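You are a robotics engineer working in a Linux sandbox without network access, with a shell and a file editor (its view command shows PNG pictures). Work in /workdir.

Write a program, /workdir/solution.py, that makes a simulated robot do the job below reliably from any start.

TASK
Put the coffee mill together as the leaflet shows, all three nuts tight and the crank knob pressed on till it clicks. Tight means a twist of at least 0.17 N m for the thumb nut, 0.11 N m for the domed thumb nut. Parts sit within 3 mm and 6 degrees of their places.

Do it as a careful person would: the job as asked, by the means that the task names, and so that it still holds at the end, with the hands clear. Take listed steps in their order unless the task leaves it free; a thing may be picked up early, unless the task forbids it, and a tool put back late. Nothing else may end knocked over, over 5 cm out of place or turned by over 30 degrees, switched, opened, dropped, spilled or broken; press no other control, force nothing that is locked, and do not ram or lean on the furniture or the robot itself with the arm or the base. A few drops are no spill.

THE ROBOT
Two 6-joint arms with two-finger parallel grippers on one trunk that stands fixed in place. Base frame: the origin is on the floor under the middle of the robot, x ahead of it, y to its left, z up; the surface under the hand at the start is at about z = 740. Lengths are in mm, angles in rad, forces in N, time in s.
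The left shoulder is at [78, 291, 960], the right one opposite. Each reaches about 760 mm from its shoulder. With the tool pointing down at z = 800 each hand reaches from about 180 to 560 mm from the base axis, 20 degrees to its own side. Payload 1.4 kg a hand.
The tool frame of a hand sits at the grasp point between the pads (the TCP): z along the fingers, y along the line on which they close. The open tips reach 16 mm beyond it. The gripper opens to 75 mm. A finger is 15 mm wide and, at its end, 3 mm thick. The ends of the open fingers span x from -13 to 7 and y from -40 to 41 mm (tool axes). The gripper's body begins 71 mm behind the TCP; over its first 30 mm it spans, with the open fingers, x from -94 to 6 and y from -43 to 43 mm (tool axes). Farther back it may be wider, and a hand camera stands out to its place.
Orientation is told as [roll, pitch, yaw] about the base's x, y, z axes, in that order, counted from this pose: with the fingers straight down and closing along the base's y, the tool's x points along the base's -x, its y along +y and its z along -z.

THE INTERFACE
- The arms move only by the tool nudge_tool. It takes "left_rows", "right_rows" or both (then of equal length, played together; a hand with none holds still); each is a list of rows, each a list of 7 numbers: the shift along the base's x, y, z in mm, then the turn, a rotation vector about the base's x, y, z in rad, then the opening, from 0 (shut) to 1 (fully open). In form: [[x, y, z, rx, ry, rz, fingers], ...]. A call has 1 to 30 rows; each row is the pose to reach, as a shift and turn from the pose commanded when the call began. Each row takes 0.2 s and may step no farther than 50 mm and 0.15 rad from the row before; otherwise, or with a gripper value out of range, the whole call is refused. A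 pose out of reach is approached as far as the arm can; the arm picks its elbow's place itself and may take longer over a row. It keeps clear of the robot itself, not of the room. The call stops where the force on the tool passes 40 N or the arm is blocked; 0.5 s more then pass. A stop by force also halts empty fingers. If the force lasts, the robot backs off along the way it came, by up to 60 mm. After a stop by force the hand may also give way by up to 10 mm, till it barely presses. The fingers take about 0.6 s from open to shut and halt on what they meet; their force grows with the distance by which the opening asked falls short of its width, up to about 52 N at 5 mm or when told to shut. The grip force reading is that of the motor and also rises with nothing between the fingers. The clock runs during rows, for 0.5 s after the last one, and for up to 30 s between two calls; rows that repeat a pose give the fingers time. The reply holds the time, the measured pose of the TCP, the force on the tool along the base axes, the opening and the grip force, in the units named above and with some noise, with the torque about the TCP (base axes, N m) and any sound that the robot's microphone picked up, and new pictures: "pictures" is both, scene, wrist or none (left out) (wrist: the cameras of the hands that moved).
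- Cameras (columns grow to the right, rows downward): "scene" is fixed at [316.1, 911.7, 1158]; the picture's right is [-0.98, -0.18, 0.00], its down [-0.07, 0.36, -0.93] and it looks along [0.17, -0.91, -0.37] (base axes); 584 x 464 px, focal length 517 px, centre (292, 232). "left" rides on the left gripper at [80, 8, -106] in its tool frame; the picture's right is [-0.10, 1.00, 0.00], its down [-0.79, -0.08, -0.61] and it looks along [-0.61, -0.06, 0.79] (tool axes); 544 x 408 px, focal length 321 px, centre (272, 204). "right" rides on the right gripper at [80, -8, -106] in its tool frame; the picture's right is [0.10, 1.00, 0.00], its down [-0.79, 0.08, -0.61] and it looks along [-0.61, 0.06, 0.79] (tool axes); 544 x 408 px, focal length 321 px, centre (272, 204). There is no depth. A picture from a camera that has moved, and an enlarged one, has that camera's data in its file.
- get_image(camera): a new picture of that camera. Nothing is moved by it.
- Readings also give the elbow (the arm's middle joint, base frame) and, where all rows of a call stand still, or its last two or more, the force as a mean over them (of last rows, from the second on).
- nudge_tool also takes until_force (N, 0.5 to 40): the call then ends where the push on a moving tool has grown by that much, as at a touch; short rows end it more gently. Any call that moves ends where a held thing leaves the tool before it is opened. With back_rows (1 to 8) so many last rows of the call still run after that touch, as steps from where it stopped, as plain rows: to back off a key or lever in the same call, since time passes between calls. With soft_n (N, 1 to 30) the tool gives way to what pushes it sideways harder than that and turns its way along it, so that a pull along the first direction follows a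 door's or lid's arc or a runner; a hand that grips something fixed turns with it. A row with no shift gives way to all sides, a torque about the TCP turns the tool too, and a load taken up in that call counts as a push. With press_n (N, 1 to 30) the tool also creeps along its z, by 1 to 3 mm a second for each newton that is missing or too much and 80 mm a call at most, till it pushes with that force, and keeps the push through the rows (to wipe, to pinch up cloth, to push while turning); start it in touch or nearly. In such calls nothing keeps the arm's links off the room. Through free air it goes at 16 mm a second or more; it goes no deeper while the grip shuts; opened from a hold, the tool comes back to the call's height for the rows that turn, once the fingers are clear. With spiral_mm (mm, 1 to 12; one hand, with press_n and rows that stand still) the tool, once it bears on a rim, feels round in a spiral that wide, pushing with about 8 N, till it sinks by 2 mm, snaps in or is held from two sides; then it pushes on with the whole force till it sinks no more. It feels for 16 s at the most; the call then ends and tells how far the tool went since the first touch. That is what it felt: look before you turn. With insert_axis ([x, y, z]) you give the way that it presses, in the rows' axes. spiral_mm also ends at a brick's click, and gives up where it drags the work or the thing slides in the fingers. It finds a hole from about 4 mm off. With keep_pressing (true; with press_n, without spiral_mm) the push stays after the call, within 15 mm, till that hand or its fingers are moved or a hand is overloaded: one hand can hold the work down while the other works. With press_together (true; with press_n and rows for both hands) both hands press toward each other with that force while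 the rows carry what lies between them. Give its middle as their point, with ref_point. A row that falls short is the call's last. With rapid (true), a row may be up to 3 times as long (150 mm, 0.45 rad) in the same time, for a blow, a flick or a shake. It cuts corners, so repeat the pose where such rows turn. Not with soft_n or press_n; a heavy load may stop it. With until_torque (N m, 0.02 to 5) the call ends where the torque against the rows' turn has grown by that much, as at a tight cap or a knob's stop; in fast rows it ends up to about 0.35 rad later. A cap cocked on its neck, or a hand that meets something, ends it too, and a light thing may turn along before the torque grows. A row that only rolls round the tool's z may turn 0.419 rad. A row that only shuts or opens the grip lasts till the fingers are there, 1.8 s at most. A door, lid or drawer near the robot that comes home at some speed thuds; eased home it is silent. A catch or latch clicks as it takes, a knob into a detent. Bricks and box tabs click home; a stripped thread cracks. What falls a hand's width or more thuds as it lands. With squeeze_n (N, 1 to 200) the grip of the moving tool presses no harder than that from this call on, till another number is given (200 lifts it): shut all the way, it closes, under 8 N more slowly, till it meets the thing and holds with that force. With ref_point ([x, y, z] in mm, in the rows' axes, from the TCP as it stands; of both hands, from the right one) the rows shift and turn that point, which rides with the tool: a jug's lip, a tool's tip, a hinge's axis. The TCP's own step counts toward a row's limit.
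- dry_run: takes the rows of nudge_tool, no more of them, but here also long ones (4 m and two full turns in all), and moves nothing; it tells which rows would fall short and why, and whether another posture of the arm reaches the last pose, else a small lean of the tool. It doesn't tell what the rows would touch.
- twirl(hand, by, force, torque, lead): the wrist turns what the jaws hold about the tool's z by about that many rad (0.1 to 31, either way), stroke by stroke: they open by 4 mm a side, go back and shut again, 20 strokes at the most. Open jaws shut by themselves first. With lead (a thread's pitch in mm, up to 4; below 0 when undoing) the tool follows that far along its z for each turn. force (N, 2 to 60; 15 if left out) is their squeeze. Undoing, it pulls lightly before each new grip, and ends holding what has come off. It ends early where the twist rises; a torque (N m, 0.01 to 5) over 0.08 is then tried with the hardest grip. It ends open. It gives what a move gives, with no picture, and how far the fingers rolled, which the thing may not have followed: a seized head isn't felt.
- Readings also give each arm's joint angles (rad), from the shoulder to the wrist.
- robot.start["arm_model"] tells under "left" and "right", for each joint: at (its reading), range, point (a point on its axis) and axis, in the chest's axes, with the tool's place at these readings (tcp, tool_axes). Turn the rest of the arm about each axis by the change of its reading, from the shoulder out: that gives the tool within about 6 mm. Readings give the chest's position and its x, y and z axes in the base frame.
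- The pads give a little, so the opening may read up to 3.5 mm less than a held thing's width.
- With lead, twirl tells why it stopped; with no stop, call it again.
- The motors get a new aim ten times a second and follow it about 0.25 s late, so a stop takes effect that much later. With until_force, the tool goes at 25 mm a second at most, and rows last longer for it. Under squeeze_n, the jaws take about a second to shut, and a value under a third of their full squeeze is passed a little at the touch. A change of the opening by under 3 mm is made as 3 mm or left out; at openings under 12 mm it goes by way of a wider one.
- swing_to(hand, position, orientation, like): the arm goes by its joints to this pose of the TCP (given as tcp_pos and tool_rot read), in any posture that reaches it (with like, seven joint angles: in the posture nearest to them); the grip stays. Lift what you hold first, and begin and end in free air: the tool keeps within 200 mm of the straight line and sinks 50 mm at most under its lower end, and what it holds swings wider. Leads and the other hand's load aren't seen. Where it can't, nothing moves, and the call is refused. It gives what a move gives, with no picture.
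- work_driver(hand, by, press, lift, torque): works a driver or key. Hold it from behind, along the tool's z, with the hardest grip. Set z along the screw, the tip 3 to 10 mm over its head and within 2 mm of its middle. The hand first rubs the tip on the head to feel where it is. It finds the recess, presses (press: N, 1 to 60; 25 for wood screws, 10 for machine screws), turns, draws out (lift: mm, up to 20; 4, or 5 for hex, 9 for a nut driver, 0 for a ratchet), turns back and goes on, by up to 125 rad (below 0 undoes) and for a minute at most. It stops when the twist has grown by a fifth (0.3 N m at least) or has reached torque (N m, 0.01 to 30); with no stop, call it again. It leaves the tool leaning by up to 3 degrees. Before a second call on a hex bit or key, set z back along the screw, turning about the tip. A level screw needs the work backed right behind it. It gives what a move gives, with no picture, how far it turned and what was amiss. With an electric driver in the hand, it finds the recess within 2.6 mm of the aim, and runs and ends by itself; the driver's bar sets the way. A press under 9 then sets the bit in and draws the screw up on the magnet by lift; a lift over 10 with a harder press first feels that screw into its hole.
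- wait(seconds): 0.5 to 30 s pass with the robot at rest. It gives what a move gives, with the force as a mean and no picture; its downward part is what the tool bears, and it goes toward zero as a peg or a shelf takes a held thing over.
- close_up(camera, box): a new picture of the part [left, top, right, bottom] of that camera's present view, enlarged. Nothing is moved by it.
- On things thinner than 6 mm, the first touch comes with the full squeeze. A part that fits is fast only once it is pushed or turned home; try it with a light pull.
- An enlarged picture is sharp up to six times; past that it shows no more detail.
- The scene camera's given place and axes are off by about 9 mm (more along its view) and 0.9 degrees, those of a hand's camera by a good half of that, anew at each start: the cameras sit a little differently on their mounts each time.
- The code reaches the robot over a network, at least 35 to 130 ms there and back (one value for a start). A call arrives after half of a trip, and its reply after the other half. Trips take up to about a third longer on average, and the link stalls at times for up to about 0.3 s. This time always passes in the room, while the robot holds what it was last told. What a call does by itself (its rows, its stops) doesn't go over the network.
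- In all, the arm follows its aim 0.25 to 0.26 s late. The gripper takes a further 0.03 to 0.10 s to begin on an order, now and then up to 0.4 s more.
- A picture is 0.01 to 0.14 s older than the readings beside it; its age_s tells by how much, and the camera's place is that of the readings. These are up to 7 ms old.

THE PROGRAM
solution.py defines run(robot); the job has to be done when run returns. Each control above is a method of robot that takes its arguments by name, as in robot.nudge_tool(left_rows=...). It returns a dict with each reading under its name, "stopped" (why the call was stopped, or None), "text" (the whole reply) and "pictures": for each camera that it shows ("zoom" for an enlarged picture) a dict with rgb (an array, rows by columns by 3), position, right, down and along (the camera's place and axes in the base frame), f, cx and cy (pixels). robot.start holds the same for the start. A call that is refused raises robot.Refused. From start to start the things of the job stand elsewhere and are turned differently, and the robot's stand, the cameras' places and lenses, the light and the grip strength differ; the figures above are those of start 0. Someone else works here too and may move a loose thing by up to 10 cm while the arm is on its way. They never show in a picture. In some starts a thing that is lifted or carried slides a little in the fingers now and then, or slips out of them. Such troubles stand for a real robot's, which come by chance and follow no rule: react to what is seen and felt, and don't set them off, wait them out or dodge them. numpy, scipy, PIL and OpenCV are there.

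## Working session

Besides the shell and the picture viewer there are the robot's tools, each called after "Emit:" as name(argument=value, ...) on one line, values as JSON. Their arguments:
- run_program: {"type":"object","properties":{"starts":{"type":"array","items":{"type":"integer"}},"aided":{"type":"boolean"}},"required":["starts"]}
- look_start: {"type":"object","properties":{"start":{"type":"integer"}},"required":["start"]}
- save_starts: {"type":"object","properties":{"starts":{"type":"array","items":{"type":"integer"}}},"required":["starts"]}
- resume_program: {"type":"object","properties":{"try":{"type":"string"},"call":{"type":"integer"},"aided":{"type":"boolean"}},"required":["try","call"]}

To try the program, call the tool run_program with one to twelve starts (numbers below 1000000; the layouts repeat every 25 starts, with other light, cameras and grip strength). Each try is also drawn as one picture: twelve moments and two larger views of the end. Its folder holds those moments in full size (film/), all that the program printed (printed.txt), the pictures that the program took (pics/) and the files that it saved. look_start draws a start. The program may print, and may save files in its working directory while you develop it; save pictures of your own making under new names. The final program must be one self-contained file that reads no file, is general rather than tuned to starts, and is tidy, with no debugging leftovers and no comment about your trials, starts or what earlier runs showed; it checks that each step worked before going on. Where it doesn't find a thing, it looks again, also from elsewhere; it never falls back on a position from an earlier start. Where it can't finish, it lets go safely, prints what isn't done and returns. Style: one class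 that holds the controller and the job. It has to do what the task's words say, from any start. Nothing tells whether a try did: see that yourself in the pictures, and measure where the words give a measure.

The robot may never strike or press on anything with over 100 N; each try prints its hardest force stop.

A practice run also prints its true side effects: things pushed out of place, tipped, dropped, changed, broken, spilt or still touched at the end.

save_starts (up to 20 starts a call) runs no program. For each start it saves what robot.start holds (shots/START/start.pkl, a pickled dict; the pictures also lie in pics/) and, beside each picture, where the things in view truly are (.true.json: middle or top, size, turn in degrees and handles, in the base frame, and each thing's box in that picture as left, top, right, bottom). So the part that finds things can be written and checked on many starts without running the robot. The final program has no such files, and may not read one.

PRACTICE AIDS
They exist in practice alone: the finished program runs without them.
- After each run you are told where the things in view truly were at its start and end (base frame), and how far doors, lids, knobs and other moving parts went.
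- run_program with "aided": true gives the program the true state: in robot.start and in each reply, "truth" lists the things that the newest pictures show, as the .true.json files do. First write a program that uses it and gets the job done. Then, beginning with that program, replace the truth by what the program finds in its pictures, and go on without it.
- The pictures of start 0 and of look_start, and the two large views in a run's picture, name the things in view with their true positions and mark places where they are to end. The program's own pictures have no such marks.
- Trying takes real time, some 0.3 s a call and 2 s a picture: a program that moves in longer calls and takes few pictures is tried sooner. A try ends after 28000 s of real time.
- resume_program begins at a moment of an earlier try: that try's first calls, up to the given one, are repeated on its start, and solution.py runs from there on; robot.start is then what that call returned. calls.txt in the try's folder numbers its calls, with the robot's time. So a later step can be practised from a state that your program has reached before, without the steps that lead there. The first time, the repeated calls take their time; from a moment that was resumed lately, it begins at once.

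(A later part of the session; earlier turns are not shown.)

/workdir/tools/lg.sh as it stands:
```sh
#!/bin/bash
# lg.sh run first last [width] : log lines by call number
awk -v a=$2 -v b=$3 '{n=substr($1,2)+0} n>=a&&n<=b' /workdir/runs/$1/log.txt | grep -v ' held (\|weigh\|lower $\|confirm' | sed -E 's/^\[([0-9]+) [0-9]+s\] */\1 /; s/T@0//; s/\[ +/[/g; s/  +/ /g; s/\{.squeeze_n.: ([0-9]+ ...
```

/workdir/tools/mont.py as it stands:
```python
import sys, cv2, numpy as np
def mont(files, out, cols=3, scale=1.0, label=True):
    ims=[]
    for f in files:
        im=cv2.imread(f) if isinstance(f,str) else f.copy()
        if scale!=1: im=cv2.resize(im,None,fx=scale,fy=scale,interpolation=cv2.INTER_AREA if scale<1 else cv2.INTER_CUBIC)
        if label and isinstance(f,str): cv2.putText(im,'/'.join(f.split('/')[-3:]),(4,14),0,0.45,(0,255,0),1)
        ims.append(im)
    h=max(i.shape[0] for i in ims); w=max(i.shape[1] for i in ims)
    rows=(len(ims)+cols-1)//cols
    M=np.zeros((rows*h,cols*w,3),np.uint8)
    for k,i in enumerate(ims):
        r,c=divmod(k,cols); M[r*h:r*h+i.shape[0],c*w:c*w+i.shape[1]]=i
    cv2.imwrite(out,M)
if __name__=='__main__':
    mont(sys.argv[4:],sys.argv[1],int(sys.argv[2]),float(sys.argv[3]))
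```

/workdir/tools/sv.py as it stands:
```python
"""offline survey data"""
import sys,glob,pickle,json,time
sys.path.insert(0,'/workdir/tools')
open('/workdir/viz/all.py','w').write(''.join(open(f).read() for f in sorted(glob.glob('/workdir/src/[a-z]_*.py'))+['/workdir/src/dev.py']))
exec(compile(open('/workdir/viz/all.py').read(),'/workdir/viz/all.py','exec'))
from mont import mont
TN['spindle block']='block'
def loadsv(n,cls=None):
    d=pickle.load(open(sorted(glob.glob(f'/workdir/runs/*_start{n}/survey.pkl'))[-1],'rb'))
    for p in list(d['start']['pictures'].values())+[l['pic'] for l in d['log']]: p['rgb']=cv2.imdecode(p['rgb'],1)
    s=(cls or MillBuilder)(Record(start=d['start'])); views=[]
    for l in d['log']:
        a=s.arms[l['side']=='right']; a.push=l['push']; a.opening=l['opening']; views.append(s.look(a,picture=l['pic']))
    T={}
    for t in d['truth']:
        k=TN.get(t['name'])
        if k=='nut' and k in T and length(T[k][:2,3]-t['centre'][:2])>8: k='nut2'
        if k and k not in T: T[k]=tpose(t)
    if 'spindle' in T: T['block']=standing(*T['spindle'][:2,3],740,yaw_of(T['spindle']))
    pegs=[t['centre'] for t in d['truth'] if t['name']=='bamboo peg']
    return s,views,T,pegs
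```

```bash
cd /workdir; cat tools/t9.py; cat tools/dry.py | head -70; grep -h 'find ' runs/045_start100/log.txt runs/045_start103/log.txt | grep 'nut\|rack\|block' | cut -c1-150
```

```text
from sv import *
def why(s,arm,pose,opening,cloud):
    angles,room=s.solve(arm,pose); hulls=hand_hulls(round(opening))
    corners=np.concatenate([h.corners for h in hulls[:-1]]); read=joint_frames(arm.foot,angles-arm.calibration[5:11])[-1]
    bulk=carry(pose,np.r_[corners[corners[:,2]<-30],hulls[-1].corners]); near=cloud[(np.abs(cloud-carry(pose,(-20,0,-90)))<190).all(1)]
    return np.array([(room-.07)*100+4,body_distance(carry(read,hand_wires(round(opening),False)))-9,body_distance(carry(read,[(87,9*arm.sign,-124)]))-25,hull_distance(hulls,carry(inverse(pose),near)),bulk[:,2].min()-TABLE,s.leaflet_distance(bulk)])
if __name__=='__main__':
  from top import *
  for a in sys.argv[1:]:
    n,name=a.split(':'); name={'n1':'first nut','n2':'second nut'}.get(name,name); s=setup(int(n)); t=s.things[name]; r=GRIPS[t.kind]; cloud=s.cloud(t,*([s.things['spindle']] if name=='washer' else []))
    print(a,ps(t.pose),'dist',[round(length((t.pose-x.foot)[:2,3])) for x in s.arms],'back',round(s.back))
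    L=sorted([(-(w:=np.min([why(s,arm,p@g.pose,g.opening,cloud) for p in lift_from(upright(t.pose))],0)).min(),arm.side[0],pi,hs(t.pose@g.pose),str(w.round())) for arm in s.arms for g in r.grasps for pi in [g.handicap]])
    for l in L[:2]: print('   ',*l[1:])
"""offline kinematic dry run: dry.py [-v] starts"""
from sv import *
import io,contextlib
V='-v' in sys.argv
class Dry(MillBuilder):
    t=0; depth=0
    def log(s,*a):
        s.lines.append(f'[{s.t:.0f}s c{time.process_time()-s.c0:.0f}]'+' '*s.depth+' '.join(map(str,a)))
        if V: print(s.lines[-1],file=sys.stderr)
    def call(s,control,**a):
        s.t+=.15
        if control!='nudge_tool': return {}
        arm=s.arms['right_rows' in a]; rows=a[arm.side+'_rows']; s.t+=.5+.2*len(rows); op=rows[-1][6]*75; r={'stopped':None,'text':''}
        if abs(op-arm.asked)>1:
            s.t+=.6; arm.opening=op
            if op==0 and a.get('squeeze_n'):
                s.t+=.5; arm.opening=s.w-1 if arm.side=='left' or s.cur.kind!='knob' or s.cur.host is None else 40
                r['heard']='snap'
        return r
    def drive(s,arm,path,opening=None,touching=False,rest=1,**o):
        r=super().drive(arm,path,opening,True,rest,**o); arm.push=np.zeros(6); arm.readings=path[-1]-arm.calibration[5:11]; arm.aim=arm.readings.copy()
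        if o.get('rapid') and touching:
            arm.twist=.05+max(0,s.cur.turned-6.2)*8 ; arm.twist=min(arm.twist,.25 if not s.hard else .4)
        return r
    def grip(s,arm,opening,**o):
        s.hard=o.get('squeeze_n')==200; return super().grip(arm,opening,**o)
    def shows(s,arm,thing):
        lens=make_view(s.robot.start['pictures'][arm.side],s.hand(arm)@camera_mount(arm),s.hand(arm),arm.opening); o=s.scenery(thing)
        return len(outline(lens,s.body(thing),thing.pose,o,spacing=2).pixels)
    def sight(s,arm,thing,radius=10,spread=None):
        n=s.shows(arm,thing); s.t+=.2
        if n<40: s.log('POORVIEW',thing.name,n,arm.side,hs(s.hand(arm)))
        return thing.pose if n>=10 else None
    def sight_among(s,arm,thing,poses,spread):
        return s.sight(arm,thing)
    def sight_held(s,arm):
        n=s.shows(arm,arm.held); s.t+=.2
        if n<25: s.log('POORVIEW held',arm.held.name,n)
    def locate(s,arm,thing,radius=10,recheck=False): super().locate(arm,thing)
    def review(s,arm): s.t+=.2
    def travel(s,arm,goal,opening=None,**o):
        try: return super().travel(arm,goal,opening,**o)
        except Setback:
            from t9 import why
            w=arm.opening if arm.held else max(opening or 0,arm.opening); cloud=np.r_[s.cloud(*[arm.held] if arm.held else []),s.partner_cloud(arm)]; tree=cKDTree(cloud)
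            f=lambda p:(why(s,arm,p,w,cloud).round(),round(s.load_clearance(arm,p,tree)))
            s.log('NOWAY from',hs(s.hand(arm)),*f(s.hand(arm)),'to',hs(goal),*f(goal))
            if V:
                R=[]
                for path in s.routes(arm,s.angles(arm),s.solve(arm,goal)[0]):
                    P=[s.hand(arm,a) for a in path]; P=[p for p in P if min(length((p-goal)[:3,3]),length((p-P[0])[:3,3]))>60] or P
                    g=[min(s.clearance(arm,p,w,cloud),s.load_clearance(arm,p,tree)) for p in P]; R.append((min(g),len(R),P[np.argmin(g)]))
                g,i,p=max(R,key=lambda r:r[0]); s.log(' best',round(g),i,hs(p),*f(p))
            raise
    def search(s):
        for t in s.things.values(): t.lost=False
        s.disturbed=False
    def survey(s): s.t=60
    def pick(s,arm,t,g): s.cur=t; s.w=g.width; s.log('pick',arm.side,t.name,hs(t.pose@g.pose)); super().pick(arm,t,g)
    def attempt(s,thing,step):
        s.log('=====',thing.name); s.cur=thing
        def logged(t):
            try: return step(t)
            except Setback as e: s.nset=getattr(s,'nset',0)+1; assert s.nset<5,'too many'; s.log('SETBACK',thing.name,e,'<',' '.join(f.name for f in traceback.extract_tb(e.__traceback__)[1:] if f.name!='wrapper')); raise
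        return super().attempt(thing,logged)
def tr(name,show=None,result=None):
    def wrapper(s,*a,**k):
        if show: s.log(name,show(s,*a,**k))
        s.depth+=1
        try: r=getattr(MillBuilder,name)(s,*a,**k)
[24 60s] find rack 101/99  (458.0,-182.0,740.0 y0.0 t0.0,0.0) T@24
[24 60s] find block 146/124  (559.8,-75.0,740.0 y-83.3 t0.0,0.0) T@24
[24 60s] find first nut 180  (365.9,-10.0,740.0 y0.0 t0.0,0.0) T@0(378,-7,740 y32 t0)(690,-98,740 y-8 t0)
[24 60s] find second nut 108/77/63 LOST (677.9,-104.0,740.0 y0.0 t0.0,0.0) T@0(378,-7,740 y32 t0)(690,-98,740 y-8 t0)
[36 116s]  find second nut 113 LOST (677.9,-104.0,740.0 y0.0 t0.0,0.0) T@0(378,-7,740 y32 t0)(690,-98,740 y-8 t0)
[50 153s]  find second nut 108 LOST (677.9,-102.0,740.0 y0.0 t0.0,0.0) T@0(378,-7,740 y32 t0)(690,-98,740 y-8 t0)
[89 234s]  find second nut 64/60/54 LOST (301.9,-296.0,740.0 y0.0 t0.0,0.0) T@0(378,-7,740 y32 t0)(690,-98,740 y-8 t0)
[102 268s]  find second nut 105 LOST (677.9,-106.0,740.0 y0.0 t0.0,0.0) T@0(378,-7,740 y32 t0)(690,-98,740 y-8 t0)
[127 329s]  find second nut 56/54/52 LOST (301.9,-302.0,740.0 y0.0 t0.0,0.0) T@0(378,-7,740 y32 t0)(690,-98,740 y-8 t0)
[140 364s]  find second nut 94 LOST (677.9,-106.0,740.0 y0.0 t0.0,0.0) T@0(378,-7,740 y32 t0)(690,-98,740 y-8 t0)
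[156 415s]  find second nut 90/54 LOST (679.9,-100.0,740.0 y0.0 t0.0,0.0) T@0(378,-7,740 y32 t0)(690,-98,740 y-8 t0)
[169 449s]  find second nut 111 LOST (679.9,-102.0,740.0 y0.0 t0.0,0.0) T@0(378,-7,740 y32 t0)(690,-98,740 y-8 t0)
[291 683s]  find second nut 68/64/58 LOST (301.9,-300.0,740.0 y0.0 t0.0,0.0) T@0(378,-7,740 y32 t0)(690,-98,740 y-8 t0)
[304 718s]  find second nut 96/82 LOST (677.9,-106.0,740.0 y0.0 t0.0,0.0) T@0(378,-7,740 y32 t0)(690,-98,740 y-8 t0)
[566 1199s]  find second nut 105/65/58 LOST (677.9,-104.0,740.0 y0.0 t0.0,0.0) T@0(368,88,834 y2 t0)(690,-98,740 y-8 t0)
[580 1237s]  find second nut 105/78 LOST (679.9,-104.0,740.0 y0.0 t0.0,0.0) T@0(368,88,834 y2 t0)(690,-98,740 y-8 t0)
[24 58s] find rack 69/67/17 LOST (458.0,-180.0,740.0 y0.0 t0.0,0.0) T@24
[24 58s] find block 139/118  (503.7,-32.6,740.0 y-114.0 t0.0,0.0) T@24
[24 58s] find first nut 186  (287.9,-138.0,740.0 y0.0 t0.0,0.0) T@0(301,-136,740 y-146 t0)(714,-86,740 y36 t0)
[24 58s] find second nut 73 LOST (301.9,-330.0,740.0 y0.0 t0.0,0.0) T@0(301,-136,740 y-146 t0)(714,-86,740 y36 t0)
[36 114s]  find rack 107/104/40  (458.0,-180.0,740.0 y0.0 t0.0,0.0) T@36
[36 114s]  find second nut 133  (701.9,-88.0,740.0 y0.0 t0.0,0.0) T@0(301,-136,740 y-146 t0)(714,-86,740 y36 t0)
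```

```bash
cd /workdir; n=$(grep '===== hopper' runs/045_start101/log.txt | head -1 | sed -E 's/^\[([0-9]+).*/\1/'); grep 'find hopper' runs/045_start101/log.txt; tools/lg.sh 045_start101 $n $((n+100)) 150 | head -70
```

```text
[24 58s] find hopper 154/154/150  (614.0,296.0,740.0 y15.4 t0.0,0.0) T@0(608,293,740 y-166 t0)
264 see r spindle 0.78/265 (370.9,117.9,804.0 y-116.5 t-0.0,-0.6) (365,122,800 y-30 t0)
264 rise -> 1.0
264 ===== hopper cpu 154
267 see l case 0.77/1413 (367.5,120.3,742.0 y-118.2 t0.2,-0.1) (365,122,740 y-118 t0)
267 pick left hopper (601,255,788 y-17 p25)
270 see l hopper 0.75/668 (612.2,287.8,743.2 y13.7 t-0.2,-0.4) (608,293,740 y-166 t0)
271 SETBACK hopper the hopper lies the other way round < finish_part fit fetch pick
273 see l case 0.75/1430 (368.6,120.2,742.0 y-118.2 t0.0,-0.0) (365,122,740 y-118 t0)
273 pick left hopper (599,253,791 y-16 p25)
276 see l hopper 0.78/590 (612.2,287.7,743.3 y103.7 t-0.1,-0.4) (608,293,740 y-166 t0)
280 grip l 200 2.2 (599,254,792 y-16 p25)
283 see l hopper* 0.65/621 (610.9,287.7,784.7 y107.3 t0.3,-0.1) (606,293,779 y-162 t1)
286 see l hopper* 0.78/601 (363.2,122.6,872.3 y61.9 t0.5,0.2) (359,125,870 y153 t1)
287 see l case 0.76/218 (369.9,119.4,741.9 y-118.2 t0.1,0.0) (365,122,740 y-118 t0)
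287 slide_on [0.7 -0.7 0. ] (329,108,923 y-62 p24)
[-1.8 0.5 -0. ][2. -4.2 -0.5][5. -8.6 -0.1]293 slide_on -> False
295 see l hopper* 0.76/600 (371.0,119.7,870.3 y61.7 t-0.7,0.4) (366,122,868 y152 t1)
296 see l case 0.72/224 (370.4,119.8,742.0 y-118.2 t0.1,0.0) (365,122,740 y-118 t0)
296 slide_on [-0.7 0.7 -0. ] (335,105,920 y-62 p24)
[3.5 -2.7 -0.4][-2.1 -2.5 -0. ][-4.2 -0.1 0.2][-2.9 0.5 -1.7]303 slide_on -> False
305 see l hopper* 0.77/599 (370.7,120.3,870.1 y62.2 t0.0,0.2) (367,124,868 y153 t1)
306 see l case 0.66/228 (369.1,118.4,741.9 y-118.2 t0.1,0.1) (365,122,740 y-118 t0)
306 slide_on [0.7 -0.7 0. ] (336,105,921 y-62 p24)
[-2.8 0.3 -0.1][2.9 -5. 0.3][5.2 -10.3 -0. ]312 slide_on -> False
314 see l hopper* 0.77/596 (370.0,117.3,870.7 y61.7 t-0.2,0.6) (365,119,869 y152 t0)
315 see l case 0.75/216 (370.4,119.9,742.0 y-118.2 t0.0,0.1) (365,122,740 y-118 t0)
315 slide_on [-0.7 0.7 -0. ] (335,103,921 y-62 p24)
[3.7 -4.1 -0.5][-3.1 -2.4 0.3][-6.2 0.3 0.5][-4.1 1. -1.5]322 slide_on -> False
324 see l hopper* 0.76/596 (371.8,122.1,871.1 y62.2 t-0.1,0.4) (367,125,869 y153 t1)
325 see l case 0.75/229 (369.7,118.8,742.1 y-118.2 t0.0,0.1) (365,122,740 y-118 t0)
325 slide_on [0.7 -0.7 0. ] (337,107,922 y-62 p23)
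[-1.5 2.3 0.3][1.6 -2.9 0.2][3.1 -9. -0.5]331 slide_on -> False
333 see l hopper* 0.76/598 (369.7,118.1,870.9 y61.5 t-0.2,0.5) (365,120,869 y152 t0)
334 see l case 0.80/221 (370.4,119.9,742.0 y-118.2 t-0.0,0.1) (365,122,740 y-118 t0)
334 slide_on [-0.7 0.7 -0. ] (335,104,922 y-62 p23)
[1.6 -3.4 -0.3][-2.7 -2.2 0.6][-6. 0.7 0.9][-4.5 0.9 -1.4]341 slide_on -> False
342 SETBACK hopper the hopper does not go on < finish_part fit
343 grip l 200 2.1 (337,106,922 y-62 p23)
344 set_down (612.2,287.8,743.2 y103.8 t0.0,0.0)
346 see l hopper* 0.70/619 (611.9,285.5,787.1 y103.4 t0.1,0.3) (605,290,783 y-166 t1)
348 let_go (597,252,794 y-20 p23)
352 see l hopper 0.78/620 (611.6,285.7,744.8 y104.3 t-0.4,-0.4) (606,291,740 y-165 t0)
354 see l case 0.77/1431 (368.9,120.9,742.1 y-118.1 t0.1,-0.0) (365,122,740 y-118 t0)
354 pick left hopper (591,316,793 y29 p26)
357 see l hopper 0.73/662 (611.9,281.2,743.5 y104.0 t-0.2,-0.6) (606,291,740 y-165 t0)
363 grip l 200 3.0 (591,314,792 y29 p25)
```

```bash
cd /workdir; cat src/c_vis.py src/c_wfind.py
```

```text
# ---------------------------------------------------------------- pictures

MARCH = np.r_[0.6, 1.2, 2, np.arange(3, 230, 2.5)]
FINGER_WIRE = np.array([(7.7, 2, 15.3), (7.7, 7.4, -12.7), (7.9, 22.4, -49.2), (8, 0, 15),
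                        (-5.5, 0, 13.3), (-45.6, 1.8, -33.4)])


def make_view(picture, camera, tool, opening):
    """A hand camera's picture, with the poses of the camera and of the hand that hides part of it."""
    rgb = np.asarray(picture['rgb'])
    image = cv2.GaussianBlur(np.sqrt(rgb.astype(np.float32) * 255 + 400), (0, 0), 0.7)
    return Record(rgb=rgb, image=image, f=picture['f'], centre=np.array([picture['cx'], picture['cy']]),
                  size=np.array(rgb.shape[1::-1]), camera=camera, tool=tool, opening=opening,
                  hulls=hand_hulls(round(opening))[:-1], field=None, tints=None)


def project(view, points):
    local = carry(inverse(view.camera), points)
    return local[..., :2] / np.maximum(local[..., 2:], 1) * view.f + view.centre


def sight_lines(view, pixels):
    flat = (np.asarray(pixels, float) - view.centre) / view.f
    return np.concatenate([flat, np.ones(flat.shape[:-1] + (1,))], -1) @ view.camera[:3, :3].T


def on_level(view, pixels, z):
    lines = sight_lines(view, pixels)
    return view.camera[:3, 3] + lines * ((z - view.camera[2, 3]) / np.minimum(lines[..., 2:], -1e-3))


def sample(image, pixels):
    pixels = (pixels - 0.5).astype(np.float32)
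    return cv2.remap(image, pixels[..., 0], pixels[..., 1], cv2.INTER_LINEAR, borderMode=cv2.BORDER_REPLICATE)


def behind_shape(shape, pose, points, eye):
    back = inverse(pose)
    points = carry(back, points)
    lines = carry(back, eye) - points
    lines /= np.linalg.norm(lines, axis=1)[:, None]
    along = ((shape.middle - points) * lines).sum(1)
    miss = np.linalg.norm(points + lines * along[:, None] - shape.middle, axis=1)
    hidden = (miss < shape.reach) & (along > -shape.reach)
    if hidden.any():
        steps = np.maximum(along[hidden] - shape.reach, 0)[:, None] + MARCH[MARCH < 2 * shape.reach]
        hidden[hidden] = filled(shape, points[hidden, None] + lines[hidden, None] * steps[..., None]).any(1)
    return hidden


def in_sight(view, points, blockers):
    """Which points show in the picture, past the robot and the (shape, pose) pairs."""
    pixels = project(view, points)
    eye, back = view.camera[:3, 3], inverse(view.tool)
    seen = ((pixels > 3) & (pixels < view.size - 3)).all(1) & ~behind_platform(points, eye)
    seen[seen] = ~behind_hulls(view.hulls, carry(back, points[seen]), carry(back, eye), 0.7)
    for shape, pose in blockers:
        seen[seen] = ~behind_shape(shape, pose, points[seen], eye)
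    return seen


def edge_normals(view, points, directions):
    """Where edge points lie in the picture, the edges' normals there, and the pixels per mm along them."""
    pixels = project(view, points)
    along = (project(view, points + 0.05 * directions) - pixels) / 0.05
    stretch = np.linalg.norm(along, axis=1) + 1e-9
    return pixels, np.c_[-along[:, 1], along[:, 0]] / stretch[:, None], stretch


def alone(shape):
    return [(shape, np.eye(4))]


def outline(view, body, pose, others=(), spacing=4.0):
    """The edge points that should show of a body, a list of (shape, pose within the body) pairs."""
    eye = view.camera[:3, 3]
    parts = [(shape, pose @ place) for shape, place in body]
    scale = view.f / min(length(carry(place, shape.middle) - eye) for shape, place in parts)
    points, directions = [], []
    for shape, place in parts:
        local = shape_edges(shape, carry(inverse(place), eye), spacing / scale)
        points.append(carry(place, local[0]))
        directions.append(local[1] @ place[:3, :3].T)
    points = np.concatenate(points)
    pixels, normals, stretch = edge_normals(view, points, np.concatenate(directions))
    seen = stretch > 0.2 * scale
    seen[seen] = in_sight(view, points[seen], [*parts, *others])
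    return Record(points=points[seen], pixels=pixels[seen], normals=normals[seen], scale=scale)


def edges_across(view, pixels, normals, width):
    """The three strongest edges within `width` pixels along each normal: offsets and strengths."""
    steps = np.arange(-width - 2, width + 3)
    line = pixels[:, None] + normals[:, None] * steps[:, None]
    aside = np.c_[normals[:, 1], -normals[:, 0]][:, None]
    profile = sum(sample(view.image, line + k * aside) for k in (-1.5, 0, 1.5)) / 3
    slope = np.linalg.norm(profile[:, 2:] - profile[:, :-2], axis=2) / 2
    before, here, after = slope[:, :-2], slope[:, 1:-1], slope[:, 2:]
    strength = np.where((here > before) & (here >= after), here, 0)
    offset = steps[2:-2] + 0.5 * (before - after) / np.minimum(before - 2 * here + after, -1e-6) * (strength > 0)
    best = np.argsort(-strength, 1)[:, :3]
    return np.take_along_axis(offset, best, 1), np.take_along_axis(strength, best, 1)


def pixel_effects(view, points, pixels, normals, origin):
    """How far each edge point moves along its normal for a twist about the origin."""
    depth = carry(inverse(view.camera), points)[:, 2:]
    slant = -((pixels - view.centre) / view.f * normals).sum(1)
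    push = np.c_[normals, slant] * view.f / depth @ view.camera[:3, :3].T
    return np.c_[push, np.cross(points - origin, push)]


def match_edges(effects, offsets, strengths, stiffness, pull, width, blur, starts=1):
    """The twist that best lays the edge points on edges, against a spring that holds the prior.

    Edges that run side by side are easily mistaken for each other; more starts guard against that.
    """
    leeway = np.linalg.inv(effects.T @ effects / len(effects) / (0.16 * width) ** 2 + stiffness)
    twists = np.random.default_rng(0).normal(size=(starts, 6)) @ np.linalg.cholesky(leeway).T
    twists[0] = 0
    quality, rows = np.clip((strengths - 1) / 8, 0, 1) ** 0.7, np.arange(len(effects))
    spreads = (np.geomspace(max(width * 0.6, blur), max(width * 0.25, blur), 7) if starts == 1
               else np.geomspace(max(width * 0.3, blur), 1.3 * blur, 10))
    for spread in spreads:
        fitness = quality / (1 + ((offsets - (twists @ effects.T)[..., None]) / spread) ** 2) ** 2
        best = fitness.argmax(2)
        weights = np.take_along_axis(fitness, best[..., None], 2)[..., 0] / (2 * blur) ** 2
        information = (effects.T * weights[:, None]) @ effects
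        forces = (weights * offsets[rows, best]) @ effects + pull
        twists = np.linalg.solve(information + stiffness, forces[..., None])[..., 0]
    index = (weights.sum(1) * (2 * blur) ** 2 - (twists * (twists @ stiffness - 2 * pull)).sum(1)).argmax()
    hits = (np.abs(offsets - (effects @ twists[index])[:, None]) < 1.6 * blur) & (strengths > 2)
    return twists[index], information[index], hits.any(1)


def refine(view, body, pose, spread, others=(), widths=(3, 1.5, 0.8), prior=None, starts=1):
    """Fit a body's pose to the picture, searching the given widths (mm) in turn.

    spread is the doubt, in the prior pose's own axes, of its three shifts and three turns.
    """
    prior = pose if prior is None else prior
    axes = both_axes(prior[:3, :3])
    stiffness = axes @ np.diag(np.array(spread, float) ** -2) @ axes.T
    for width in widths:
        edge = outline(view, body, pose, others)
        if len(edge.points) < 10:
            return Record(pose=pose, support=0.0, count=0, information=np.zeros((6, 6)), points=edge.points[:0],
                          hits=np.zeros(0))
        pixels, blur = max(2, round(width * edge.scale)), max(0.75, 0.22 * edge.scale)
        twist, information, hits = match_edges(
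            pixel_effects(view, edge.points, edge.pixels, edge.normals, pose[:3, 3]),
            *edges_across(view, edge.pixels, edge.normals, pixels), stiffness, stiffness @ twist_between(pose, prior),
            pixels, blur, starts if width > 1 else 1)
        pose = displaced(pose, twist)
    return Record(pose=pose, support=hits.mean(), count=len(hits), information=information, points=edge.points, hits=hits)


def likeliest(fits):
    """The fit whose edges show best where they differ from those of the other fits."""
    def evidence(fit):
        rest = np.concatenate([np.zeros((1, 3))] + [other.points for other in fits if other is not fit])
        return (fit.hits[cKDTree(rest).query(fit.points)[0] > 2.5] - 0.5).sum()
    return max(fits, key=evidence)


def edge_field(image, blur):
    """Edge direction at each pixel as a double angle, of length near one at any clear edge."""
    dx, dy = cv2.Sobel(image, cv2.CV_32F, 1, 0) / 8, cv2.Sobel(image, cv2.CV_32F, 0, 1) / 8
    cos, sin = (dx * dx - dy * dy).sum(2), (2 * dx * dy).sum(2)
    return cv2.GaussianBlur(np.dstack([cos, sin]) / (np.hypot(cos, sin) + 12)[..., None], (0, 0), blur)


def doubled(normals):
    return np.c_[normals[:, 0] ** 2 - normals[:, 1] ** 2, 2 * normals[:, 0] * normals[:, 1]]


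def seek(view, body, pose, radius, others=()):
    """Slide a body across the line of sight, by up to `radius` mm, to where it best meets edges."""
    edge = outline(view, body, pose, others)
    if len(edge.points) < 10:
        return pose
    if view.field is None:
        view.field = edge_field(view.image, max(1.2, 0.4 * edge.scale))
    reach = int(radius * edge.scale) + 1
    field = np.pad(view.field, ((reach, reach), (reach, reach), (0, 0)))
    score = np.zeros((2 * reach + 1, 2 * reach + 1), np.float32)
    for (u, v), direction in zip(edge.pixels.astype(int), doubled(edge.normals).astype(np.float32)):
        score += field[v:v + 2 * reach + 1, u:u + 2 * reach + 1] @ direction
    step = np.array(cv2.minMaxLoc(score)[3]) - reach
    depth = carry(inverse(view.camera), edge.points)[:, 2].mean()
    return shift(*view.camera[:3, :2] @ step * depth / view.f) @ pose


def finger_edges(opening, camera_y):
    """Points on the fingers' edges that the hand's own camera sees, with their directions."""
    found = []
    for side in (-1, 1):
        wire = FINGER_WIRE * (1, side, 1) + (0, side * opening / 2, 0)
        runs = [(0, 1), (1, 2)] + [(3, 4), (4, 5)] * int(side * camera_y < opening / 2 - 6)
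        found += [segment(0.93 * wire[a] + 0.07 * wire[b], 0.13 * wire[a] + 0.87 * wire[b], 1.5) for a, b in runs]
    return np.concatenate([f[0] for f in found]), np.concatenate([f[1] for f in found])


def fit_mount(views, mount):
    """Where the camera sits on the hand, from pictures of its fingers at several openings."""
    views = [copy.copy(view) for view in views]
    wires = [finger_edges(view.opening, mount[1, 3]) for view in views]
    grid = np.stack(np.meshgrid(*[np.arange(-14, 14.1, 1.0)] * 3), -1).reshape(-1, 3)
    score = -(grid ** 2).sum(1) / 100
    for view, (points, directions) in zip(views, wires):
        view.camera = mount
        normals = edge_normals(view, points[::2], directions[::2])[1]
        seen = sample(edge_field(view.image, 1.2), project(view, points[::2] - grid[:, None]))
        score += (seen * doubled(normals)).sum((1, 2))
    twist = np.r_[grid[score.argmax()], 0, 0, 0]
    stiffness = np.diag(CALIBRATION_SPREAD[11:] ** -2)
    for width in (4, 3, 2, 2):
        parts = []
        for view, (points, directions) in zip(views, wires):
            view.camera = displaced(mount, twist)
            pixels, normals, _ = edge_normals(view, points, directions)
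            parts.append((-pixel_effects(view, points, pixels, normals, view.camera[:3, 3]),
                          *edges_across(view, pixels, normals, width)))
        step, information, hits = match_edges(*map(np.concatenate, zip(*parts)), stiffness, -stiffness @ twist,
                                              width, 0.75)
        twist = twist + step
    return Record(twist=twist, information=information, support=hits.mean())


def loosened(information, spread):
    """The information that is left of a fit when errors of this size come on top."""
    return np.linalg.solve(np.eye(6) + information @ np.diag(np.square(spread)), information)




# ---------------------------------------------------------------- searching the table

CELL = 2.0
WHOLE_TABLE = np.array([(130.0, -420.0), (790.0, 560.0)])
# Colours against the table's, as logarithms of red / green, blue / green and green: mean and spread.
RED = ((1.05, -0.17, -1.5), (0.3, 0.25, 0.8))
BRASS = ((0.25, -1.1, -0.6), (0.17, 0.4, 0.7))
BLUE = ((-0.42, 0.58, -1.2), (0.25, 0.22, 0.7))
BLACK = ((0.0, 0.03, -1.4), (0.07, 0.14, 0.45))
STEEL = ((0.0, 0.0, -0.3), (0.07, 0.14, 0.7))
WOOD = ((0.36, -0.35, -1.2), (0.16, 0.35, 0.7))
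DARK_WOOD = ((0.19, -0.08, -1.1), (0.08, 0.16, 0.4))
# For each kind of thing: its colour, into how many like sectors it divides as seen from above
# (0 if it is round), and the score from which it counts as found.
LOOKS = {'lid': (BRASS, 0, 1.2), 'hopper': (RED, 4, 1.1), 'case': (WOOD, 4, 0.8), 'rack': (WOOD, 2, 0.7),
         'drawer': (WOOD, 1, 1.1), 'block': (WOOD, 1, 0.9), 'ring': (BLACK, 0, 1.2), 'wheel': (BLACK, 0, 1.2),
         'knob': (DARK_WOOD, 0, 1.1), 'nut': (BRASS, 0, 1.2), 'bush': (BLUE, 0, 1.2), 'crank': (STEEL, 1, 1.0),
         'dome': (STEEL, 0, 1.1), 'washer': (BRASS, 0, 1.2)}
# How far a close look may correct a thing's pose, where that differs from the rule: shifts and turns.
DOUBTS = {'case': (6, 6, 3, 0.02, 0.02, 0.03), 'spindle': (4, 4, 2, 0.008, 0.008, 0.05),
          'crank': (4, 4, 2, 0.015, 0.03, 0.08)}
HIDDEN_CASE = 4, 4, 1.5, 0.002, 0.002, 0.0005
ON_THE_BLOCK = {'spindle': shift(z=8), 'washer': shift(0, -52, 33)}
# Places to look from: bearing and distance from the arm's foot, the hand's yaw and pitch, its opening.
VIEWPOINTS = {'left': [(30, 320, -90, 0, 40), (30, 260, -60, 30, 20), (0, 410, -95, 0, 0), (-15, 320, 90, 0, 0),
                       (-30, 320, -30, 0, 0), (-60, 260, 60, 30, 0)],
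              'right': [(0, 320, 60, 15, 40), (30, 320, -90, 0, 20), (60, 320, -60, 30, 0), (45, 320, 80, 0, 0),
                        (25, 410, 70, 10, 0), (10, 320, 30, 20, 0)]}


def uncovered(view, blockers):
    """A mask of the pixels that neither the robot nor the (shape, pose) pairs cover."""
    ground = on_level(view, np.dstack(np.meshgrid(*[np.arange(2, size - 2) for size in view.size])), TABLE)
    mask = np.pad(~behind_platform(ground, view.camera[:3, 3]), 2).astype(np.uint8)
    pieces = [carry(view.tool, hull.corners) for hull in view.hulls[:-1]]
    for piece in pieces + [carry(pose, piece) for shape, pose in blockers for piece in shape.pieces]:
        piece = piece[carry(inverse(view.camera), piece)[:, 2] > 10]
        if len(piece):
            cv2.fillConvexPoly(mask, cv2.convexHull(project(view, piece).astype(np.int32)), 0)
    return cv2.erode(mask, np.ones((5, 5), np.uint8)).astype(np.float32)


def level_grid(area, z, cell):
    return np.dstack(np.broadcast_arrays(*np.meshgrid(*[np.arange(*span, cell) for span in area.T]), z))


def tints(view):
    """The picture's colours against the table's, which is the commonest light grey on its level."""
    logs = np.log(view.rgb.astype(np.float32) + 4)
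    pixels = project(view, level_grid(WHOLE_TABLE, TABLE, 8))
    seen = sample(logs, pixels)[sample(uncovered(view, ()), pixels) > 0.5]
    grey = seen[np.ptp(seen, axis=1) < 0.3]
    if len(grey) > 20:
        logs -= np.median(grey[grey[:, 1] > np.percentile(grey[:, 1], 95) - 0.35], axis=0)
    return np.dstack([logs[..., 0] - logs[..., 1], logs[..., 2] - logs[..., 1], logs[..., 1]])


def colour_match(view, colour):
    """How well each pixel fits a colour; steel is as grey as the table, and is told by its glints."""
    if view.tints is None:
        view.tints = tints(view)
    match = 1 / (1 + (((view.tints - np.float32(colour[0])) / np.float32(colour[1])) ** 2 @ np.float32([0.25] * 3)) ** 2)
    if colour is STEEL:
        light = cv2.GaussianBlur(view.tints[..., 2], (0, 0), 0.8)
        contrast = cv2.morphologyEx(light, cv2.MORPH_GRADIENT, np.ones((5, 5), np.uint8))
        match *= np.clip(contrast / 0.25 - 0.4, 0, 1)
    return match


@functools.lru_cache(maxsize=None)
def top_pattern(kind):
    """What a thing shows from above, height by height: level edges, its bulk and the moat round it."""
    def some(points, count):
        return points[np.random.default_rng(0).permutation(len(points))[:count]]
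    shape = SHAPES[kind]
    points, directions = shape_edges(shape, None, max(2.0, shape.reach / 9))
    keep = (np.abs(directions[:, 2]) < 0.01) & (points[:, 2] > 2)
    keep &= ~behind_shape(shape, np.eye(4), points, shape.middle + (0, 0, 1e5))
    points, directions, levels = points[keep], directions[keep], []
    while len(points) > 0.15 * keep.sum():
        z = max(np.unique(points[:, 2]), key=lambda z: (np.abs(points[:, 2] - z) < 1).sum())
        here = np.abs(points[:, 2] - z) < 1
        grid = level_grid(np.array([shape.low[:2] - 16, shape.high[:2] + 16]), z - 1.5, 1.5).reshape(-1, 3)
        bulk = np.any([inside(solid, grid, -1) for solid in shape.solids], axis=0)
        gap = cKDTree(shape.skin[:, :2]).query(grid[:, :2])[0]
        levels.append(Record(z=z, edge=points[here], normals=directions[here][:, [1, 0, 2]] * (-1, 1, 0),
                             bulk=some(grid[bulk], 24), moat=some(grid[(gap > 10) & (gap < 16)], 24)))
        points, directions = points[~here], directions[~here]
    return levels


def plan_layer(views, masks, matches, area, z):
    """The views' mean on a level grid, in three planes: two for edge directions, one for the colour."""
    grid = level_grid(area, z, CELL).astype(np.float32)
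    total, weights = 0, 0.35
    for view, mask, match in zip(views, masks, matches):
        local = cv2.transform(grid, inverse(view.camera)[:3])
        depth = np.maximum(local[..., 2], 1)
        pixels = np.dstack([local[..., i] / depth * float(view.f) + float(view.centre[i]) for i in (0, 1)])
        weight = sample(mask, pixels) * np.minimum(1, (350 / depth) ** 2)
        field = edge_field(sample(view.image, pixels), 0.6)
        total = total + weight * np.array([field[..., 0], field[..., 1], sample(match, pixels)])
        weights = weights + weight
    return total / weights


def pattern_scores(levels, layers, pose, reach):
    """How well the pattern, turned about the pose's origin, fits at each cell that is `reach` from the rim."""
    rows, columns = np.array(layers[0].shape[1:]) - 2 * reach
    scores = np.zeros((rows, columns), np.float32)
    edge_count = sum(len(level.edge) for level in levels)
    for level, layer in zip(levels, layers):
        directions = doubled(level.normals @ pose[:3, :3].T) / edge_count
        share = len(level.edge) / edge_count / 24
        for plane, points, weights in ((0, level.edge, directions[:, 0]), (1, level.edge, directions[:, 1]),
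                                       (2, level.bulk, 0.6 * share), (2, level.moat, -0.5 * share)):
            cells = np.round(carry(pose, points)[:, :2] / CELL).astype(int) + reach
            for (i, j), weight in zip(cells, np.broadcast_to(weights, len(cells))):
                cv2.scaleAdd(layer[plane, j:j + rows, i:i + columns], weight, scores, scores)
    return scores


def vote(views, kind, blockers=(), area=WHOLE_TABLE, z=TABLE, count=3):
    """The likeliest places of a thing that stands upright with its middle in the area: (score, pose) pairs."""
    shape, levels, (colour, sectors, _) = SHAPES[kind], top_pattern(kind), LOOKS[kind]
    radius = np.linalg.norm((shape.skin - shape.middle)[:, :2], axis=1).max()
    reach = int((radius + 18) / CELL)
    masks, matches = [uncovered(view, blockers) for view in views], [colour_match(view, colour) for view in views]
    wider = area + np.array([[-reach], [reach]]) * CELL
    layers = [plan_layer(views, masks, matches, wider, z + level.z) for level in levels]
    poses = [turn(2, yaw) @ shift(*-shape.middle[:2])
             for yaw in (np.arange(0, 2 * math.pi / sectors, 6 / radius) if sectors else [0.0])]
    scores = np.array([pattern_scores(levels, layers, pose, reach) for pose in poses])
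    best, found = scores.max(0), []
    for _ in range(count):
        _, score, _, (i, j) = cv2.minMaxLoc(best)
        found.append((score, shift(*area[0] + CELL * np.array([i, j]), z) @ poses[scores[:, j, i].argmax()]))
        cv2.circle(best, (i, j), int(radius / CELL) + 3, -1, -1)
    return found


def opening_seen(views, pose, blockers):
    """Above zero if the views show the case's dark opening in its front, below zero if they show plain wood there."""
    points = carry(pose, [(x, -66, z) for x in (-20, 0, 20, -46, 46) for z in (25, 35, 44)])
    middle, marks = np.arange(len(points)) < 9, []
    for view in views:
        eye = carry(inverse(pose), view.camera[:3, 3]) - (0, -66, 30)
        seen = in_sight(view, points, blockers)
        if -eye[1] > 0.3 * length(eye) and min(seen[middle].sum(), seen[~middle].sum()) > 2:
            light = np.log(sample(view.rgb, project(view, points)[None])[0, :, 1] + 4.0)
            marks.append(np.clip(light[seen & ~middle].mean() - light[seen & middle].mean() - 0.35, -0.35, 0.6))
    return sum(marks) / (len(marks) + 0.5)


def look_alikes(kind, pose):
    """The poses that a view from above hardly tells from this one."""
    middle, sectors = shift(*SHAPES[kind].middle), LOOKS[kind][1]
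    return [pose @ middle @ turn(2, yaw) @ inverse(middle)
            for yaw in np.linspace(0, 2 * math.pi, max(sectors, 2) if sectors else 1, endpoint=False)]
```

```bash
cd /workdir; python tools/mont.py viz/m.png 2 1.0 runs/045_start101/v0270_hopper.jpg runs/045_start101/v0283_hopper.jpg runs/045_start101/v0286_hopper.jpg runs/045_start101/v0357_hopper.jpg
```

```text
(no output)
```

View /workdir/viz/m.png

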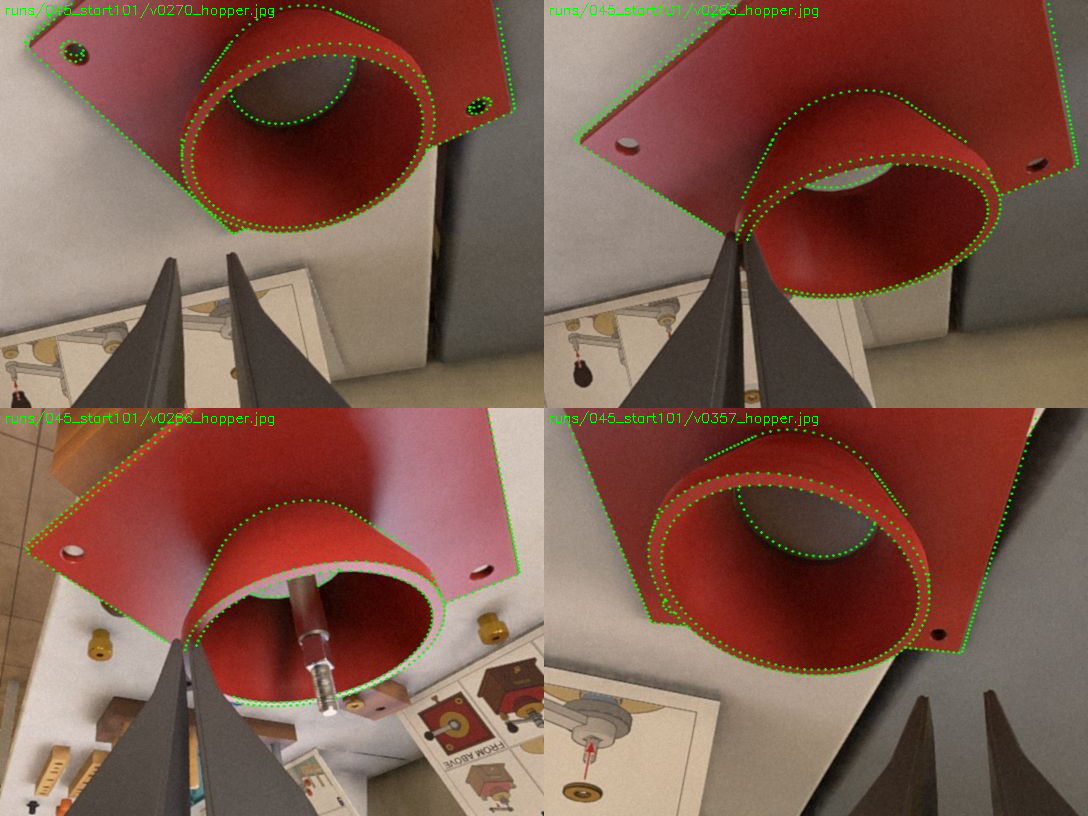

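```bash
cd /workdir; python tools/mont.py viz/m.png 3 0.8 runs/045_start106/v0741_scan_crank.jpg runs/045_start106/v0738_knob.jpg runs/045_start106/v0765_scan_crank.jpg runs/045_start105/v0697_scan_crank.jpg runs/045_start105/v0710_scan_crank.jpg runs/045_start105/v0727_knob.jpg; tools/lg.sh 045_start106 800 1000 150 | grep -v 'see . case\|see . spindle' | sed -E "s/\('(\([^)]*\))', array\([^)]*\)\)/\1/" | head -60
```

```text
[-0.8 -1.8 5.9][5.8 -6.1 7.6][9.4 -9.4 6.2]804 slide_on -> False
805 SETBACK knob the knob does not go on < finish_part fit
806 grip r 200 28.7 (293,7,960 y54 p24)
807 set_down (275.3,-189.9,743.2 y0.0 t0.0,0.0)
809 see r knob* 0.86/237 (275.3,-189.6,782.2 y-0.1 t-0.0,0.4) (278,-187,778 y19 t1)
811 let_go (272,-192,773 y45 p13)
815 see r knob 0.75/190 (274.4,-190.4,744.1 y0.0 t-0.0,-0.5) (278,-188,740 y19 t0)
815 pick right knob (273,-192,775 y45 p13)
818 see r knob 0.70/188 (274.6,-190.3,744.2 y0.0 t-0.2,-0.9) (278,-188,740 y19 t0)
821 grip r 200 28.7 (272,-192,775 y45 p13)
824 see r knob* 0.89/235 (276.1,-188.4,789.0 y-0.1 t-0.2,-1.1) (280,-186,785 y19 t0)
826 see r knob* 0.88/231 (289.5,12.6,932.3 y39.0 t-6.3,-8.2) (286,11,927 y58 t10)
829 scan r crank (344.0,82.8,908.6 y-114.0 t-2.5,-9.7) (325,47,895 y-113 t6)
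[0.5 0. 18.7][0.4 0.2 10.3][0.4 0.2 4.4][0.4 0.3 2.5][1.6 0.4 3.4][0.9 -1.1 3.6]835 lower -> False
837 see r knob* 0.92/237 (308.8,-1.9,938.1 y51.1 t-2.7,-10.4) (307,-3,932 y70 t9)
840 scan r crank (344.5,86.2,907.3 y-112.4 t-0.2,-8.2) (327,45,897 y-111 t5)
840 slide_on [0.7 -0.7 0. ] (308,-9,969 y96 p23)
[-3. 0.4 0.8][-0. -6.7 1.2][0.8 -8.1 1.8]846 slide_on -> False
848 see r knob* 0.89/236 (314.4,4.7,939.1 y52.5 t-1.1,-8.1) (311,5,933 y71 t7)
851 scan r crank (345.5,83.9,907.6 y-104.7 t-0.9,-6.0) (332,44,897 y-104 t5)
851 slide_on [-0.7 0.7 -0. ] (314,-1,970 y97 p20)
[0.7 -2.6 -1.7][0.6 -2.2 -2.2][0.3 1.4 -0.9][-0.5 0.6 -2.8]858 slide_on -> False
860 see r knob* 0.89/235 (324.2,0.4,940.9 y60.0 t-1.3,-6.3) (321,1,936 y79 t5)
863 scan r crank (344.6,84.8,906.7 y-107.0 t-0.0,-7.8) (330,44,896 y-106 t5)
863 slide_on [0.7 -0.7 0. ] (325,-4,974 y105 p19)
[-2.9 2.1 0.3][0.7 -5.1 0.4][1.4 -7.6 1. ]869 slide_on -> False
871 see r knob* 0.87/235 (322.3,-0.8,937.8 y58.0 t-0.8,-7.6) (319,0,932 y77 t6)
874 scan r crank (345.0,84.3,905.6 y-99.4 t-1.0,-6.2) (335,43,896 y-99 t5)
874 slide_on [-0.7 0.7 -0. ] (322,-6,969 y103 p20)
[1.8 -1.8 -0.9][1.2 -1.2 -1.7][0.7 2.8 0.5][1. 0.3 -1.2]881 slide_on -> False
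883 see r knob* 0.89/235 (332.9,-2.4,938.8 y65.3 t-1.2,-6.0) (330,-2,934 y84 t5)
886 scan r crank (344.1,82.3,906.9 y-100.4 t-0.2,-6.1) (334,42,895 y-100 t6)
886 slide_on [0.7 -0.7 0. ] (333,-7,970 y110 p18)
[-2.7 2.1 -1.9][-2.3 0.7 -2.7][2.8 -4.2 -4.7][3.3 -4.5 -8.1]893 slide_on -> True
[-1.5 -1. 1.5]894 lower -> True
894 let_go (329,-8,936 y110 p19)
900 scan r crank (343.4,81.0,907.9 y-99.9 t-2.5,-5.2) (334,42,894 y-100 t6)
901 see r knob 0.91/241 (328.0,-1.3,904.7 y-99.9 t-0.7,-6.3) (327,-2,901 y84 t6)
901 rise -> -0.9
901 press_knob 
906 scan l crank (341.2,87.9,909.5 y-99.8 t0.5,-6.4) (334,42,894 y-100 t6)
907 take_crank 
911 scan r crank (339.9,77.3,905.9 y-100.8 t-1.2,-5.9) (334,42,894 y-100 t6)
914 grip r 15 40.9 (324,-17,920 y-7 p84)
915 !! nudge_tool None ['heard: snap']
915 grip r 25 39.5 (324,-17,919 y-8 p84)
915 SETBACK knob the right hand cannot reach its goal < finish_part press_knob follow follow
922 scan l crank (341.8,87.1,908.1 y-99.3 t-0.3,-6.6) (335,42,896 y-100 t5)
923 see l knob 0.74/282 (328.4,3.5,904.1 y-99.3 t-0.4,-7.3) (327,-2,901 y84 t5)
926 scan l crank (341.1,87.4,909.9 y-98.9 t0.2,-7.7) (335,42,896 y-100 t5)
927 see l knob 0.72/284 (328.3,3.9,904.4 y-98.8 t-0.7,-8.2) (327,-2,901 y84 t5)
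927 rise -> -0.3
927 press_knob 
931 scan l crank (340.8,84.4,908.6 y-99.8 t0.1,-5.9) (335,42,896 y-100 t5)
932 take_crank 
936 scan r crank (341.4,80.7,905.4 y-100.2 t-1.6,-5.3) (335,42,896 y-100 t5)
939 grip r 15 39.9 (326,-15,919 y-7 p84)
939 SETBACK knob the right hand cannot reach its goal < finish_part press_knob follow follow
946 scan l crank (342.2,86.7,907.7 y-99.3 t0.1,-6.5) (335,42,896 y-100 t5)
947 see l knob 0.74/280 (328.7,3.2,904.4 y-99.2 t-0.8,-6.7) (327,-1,901 y84 t5)
```

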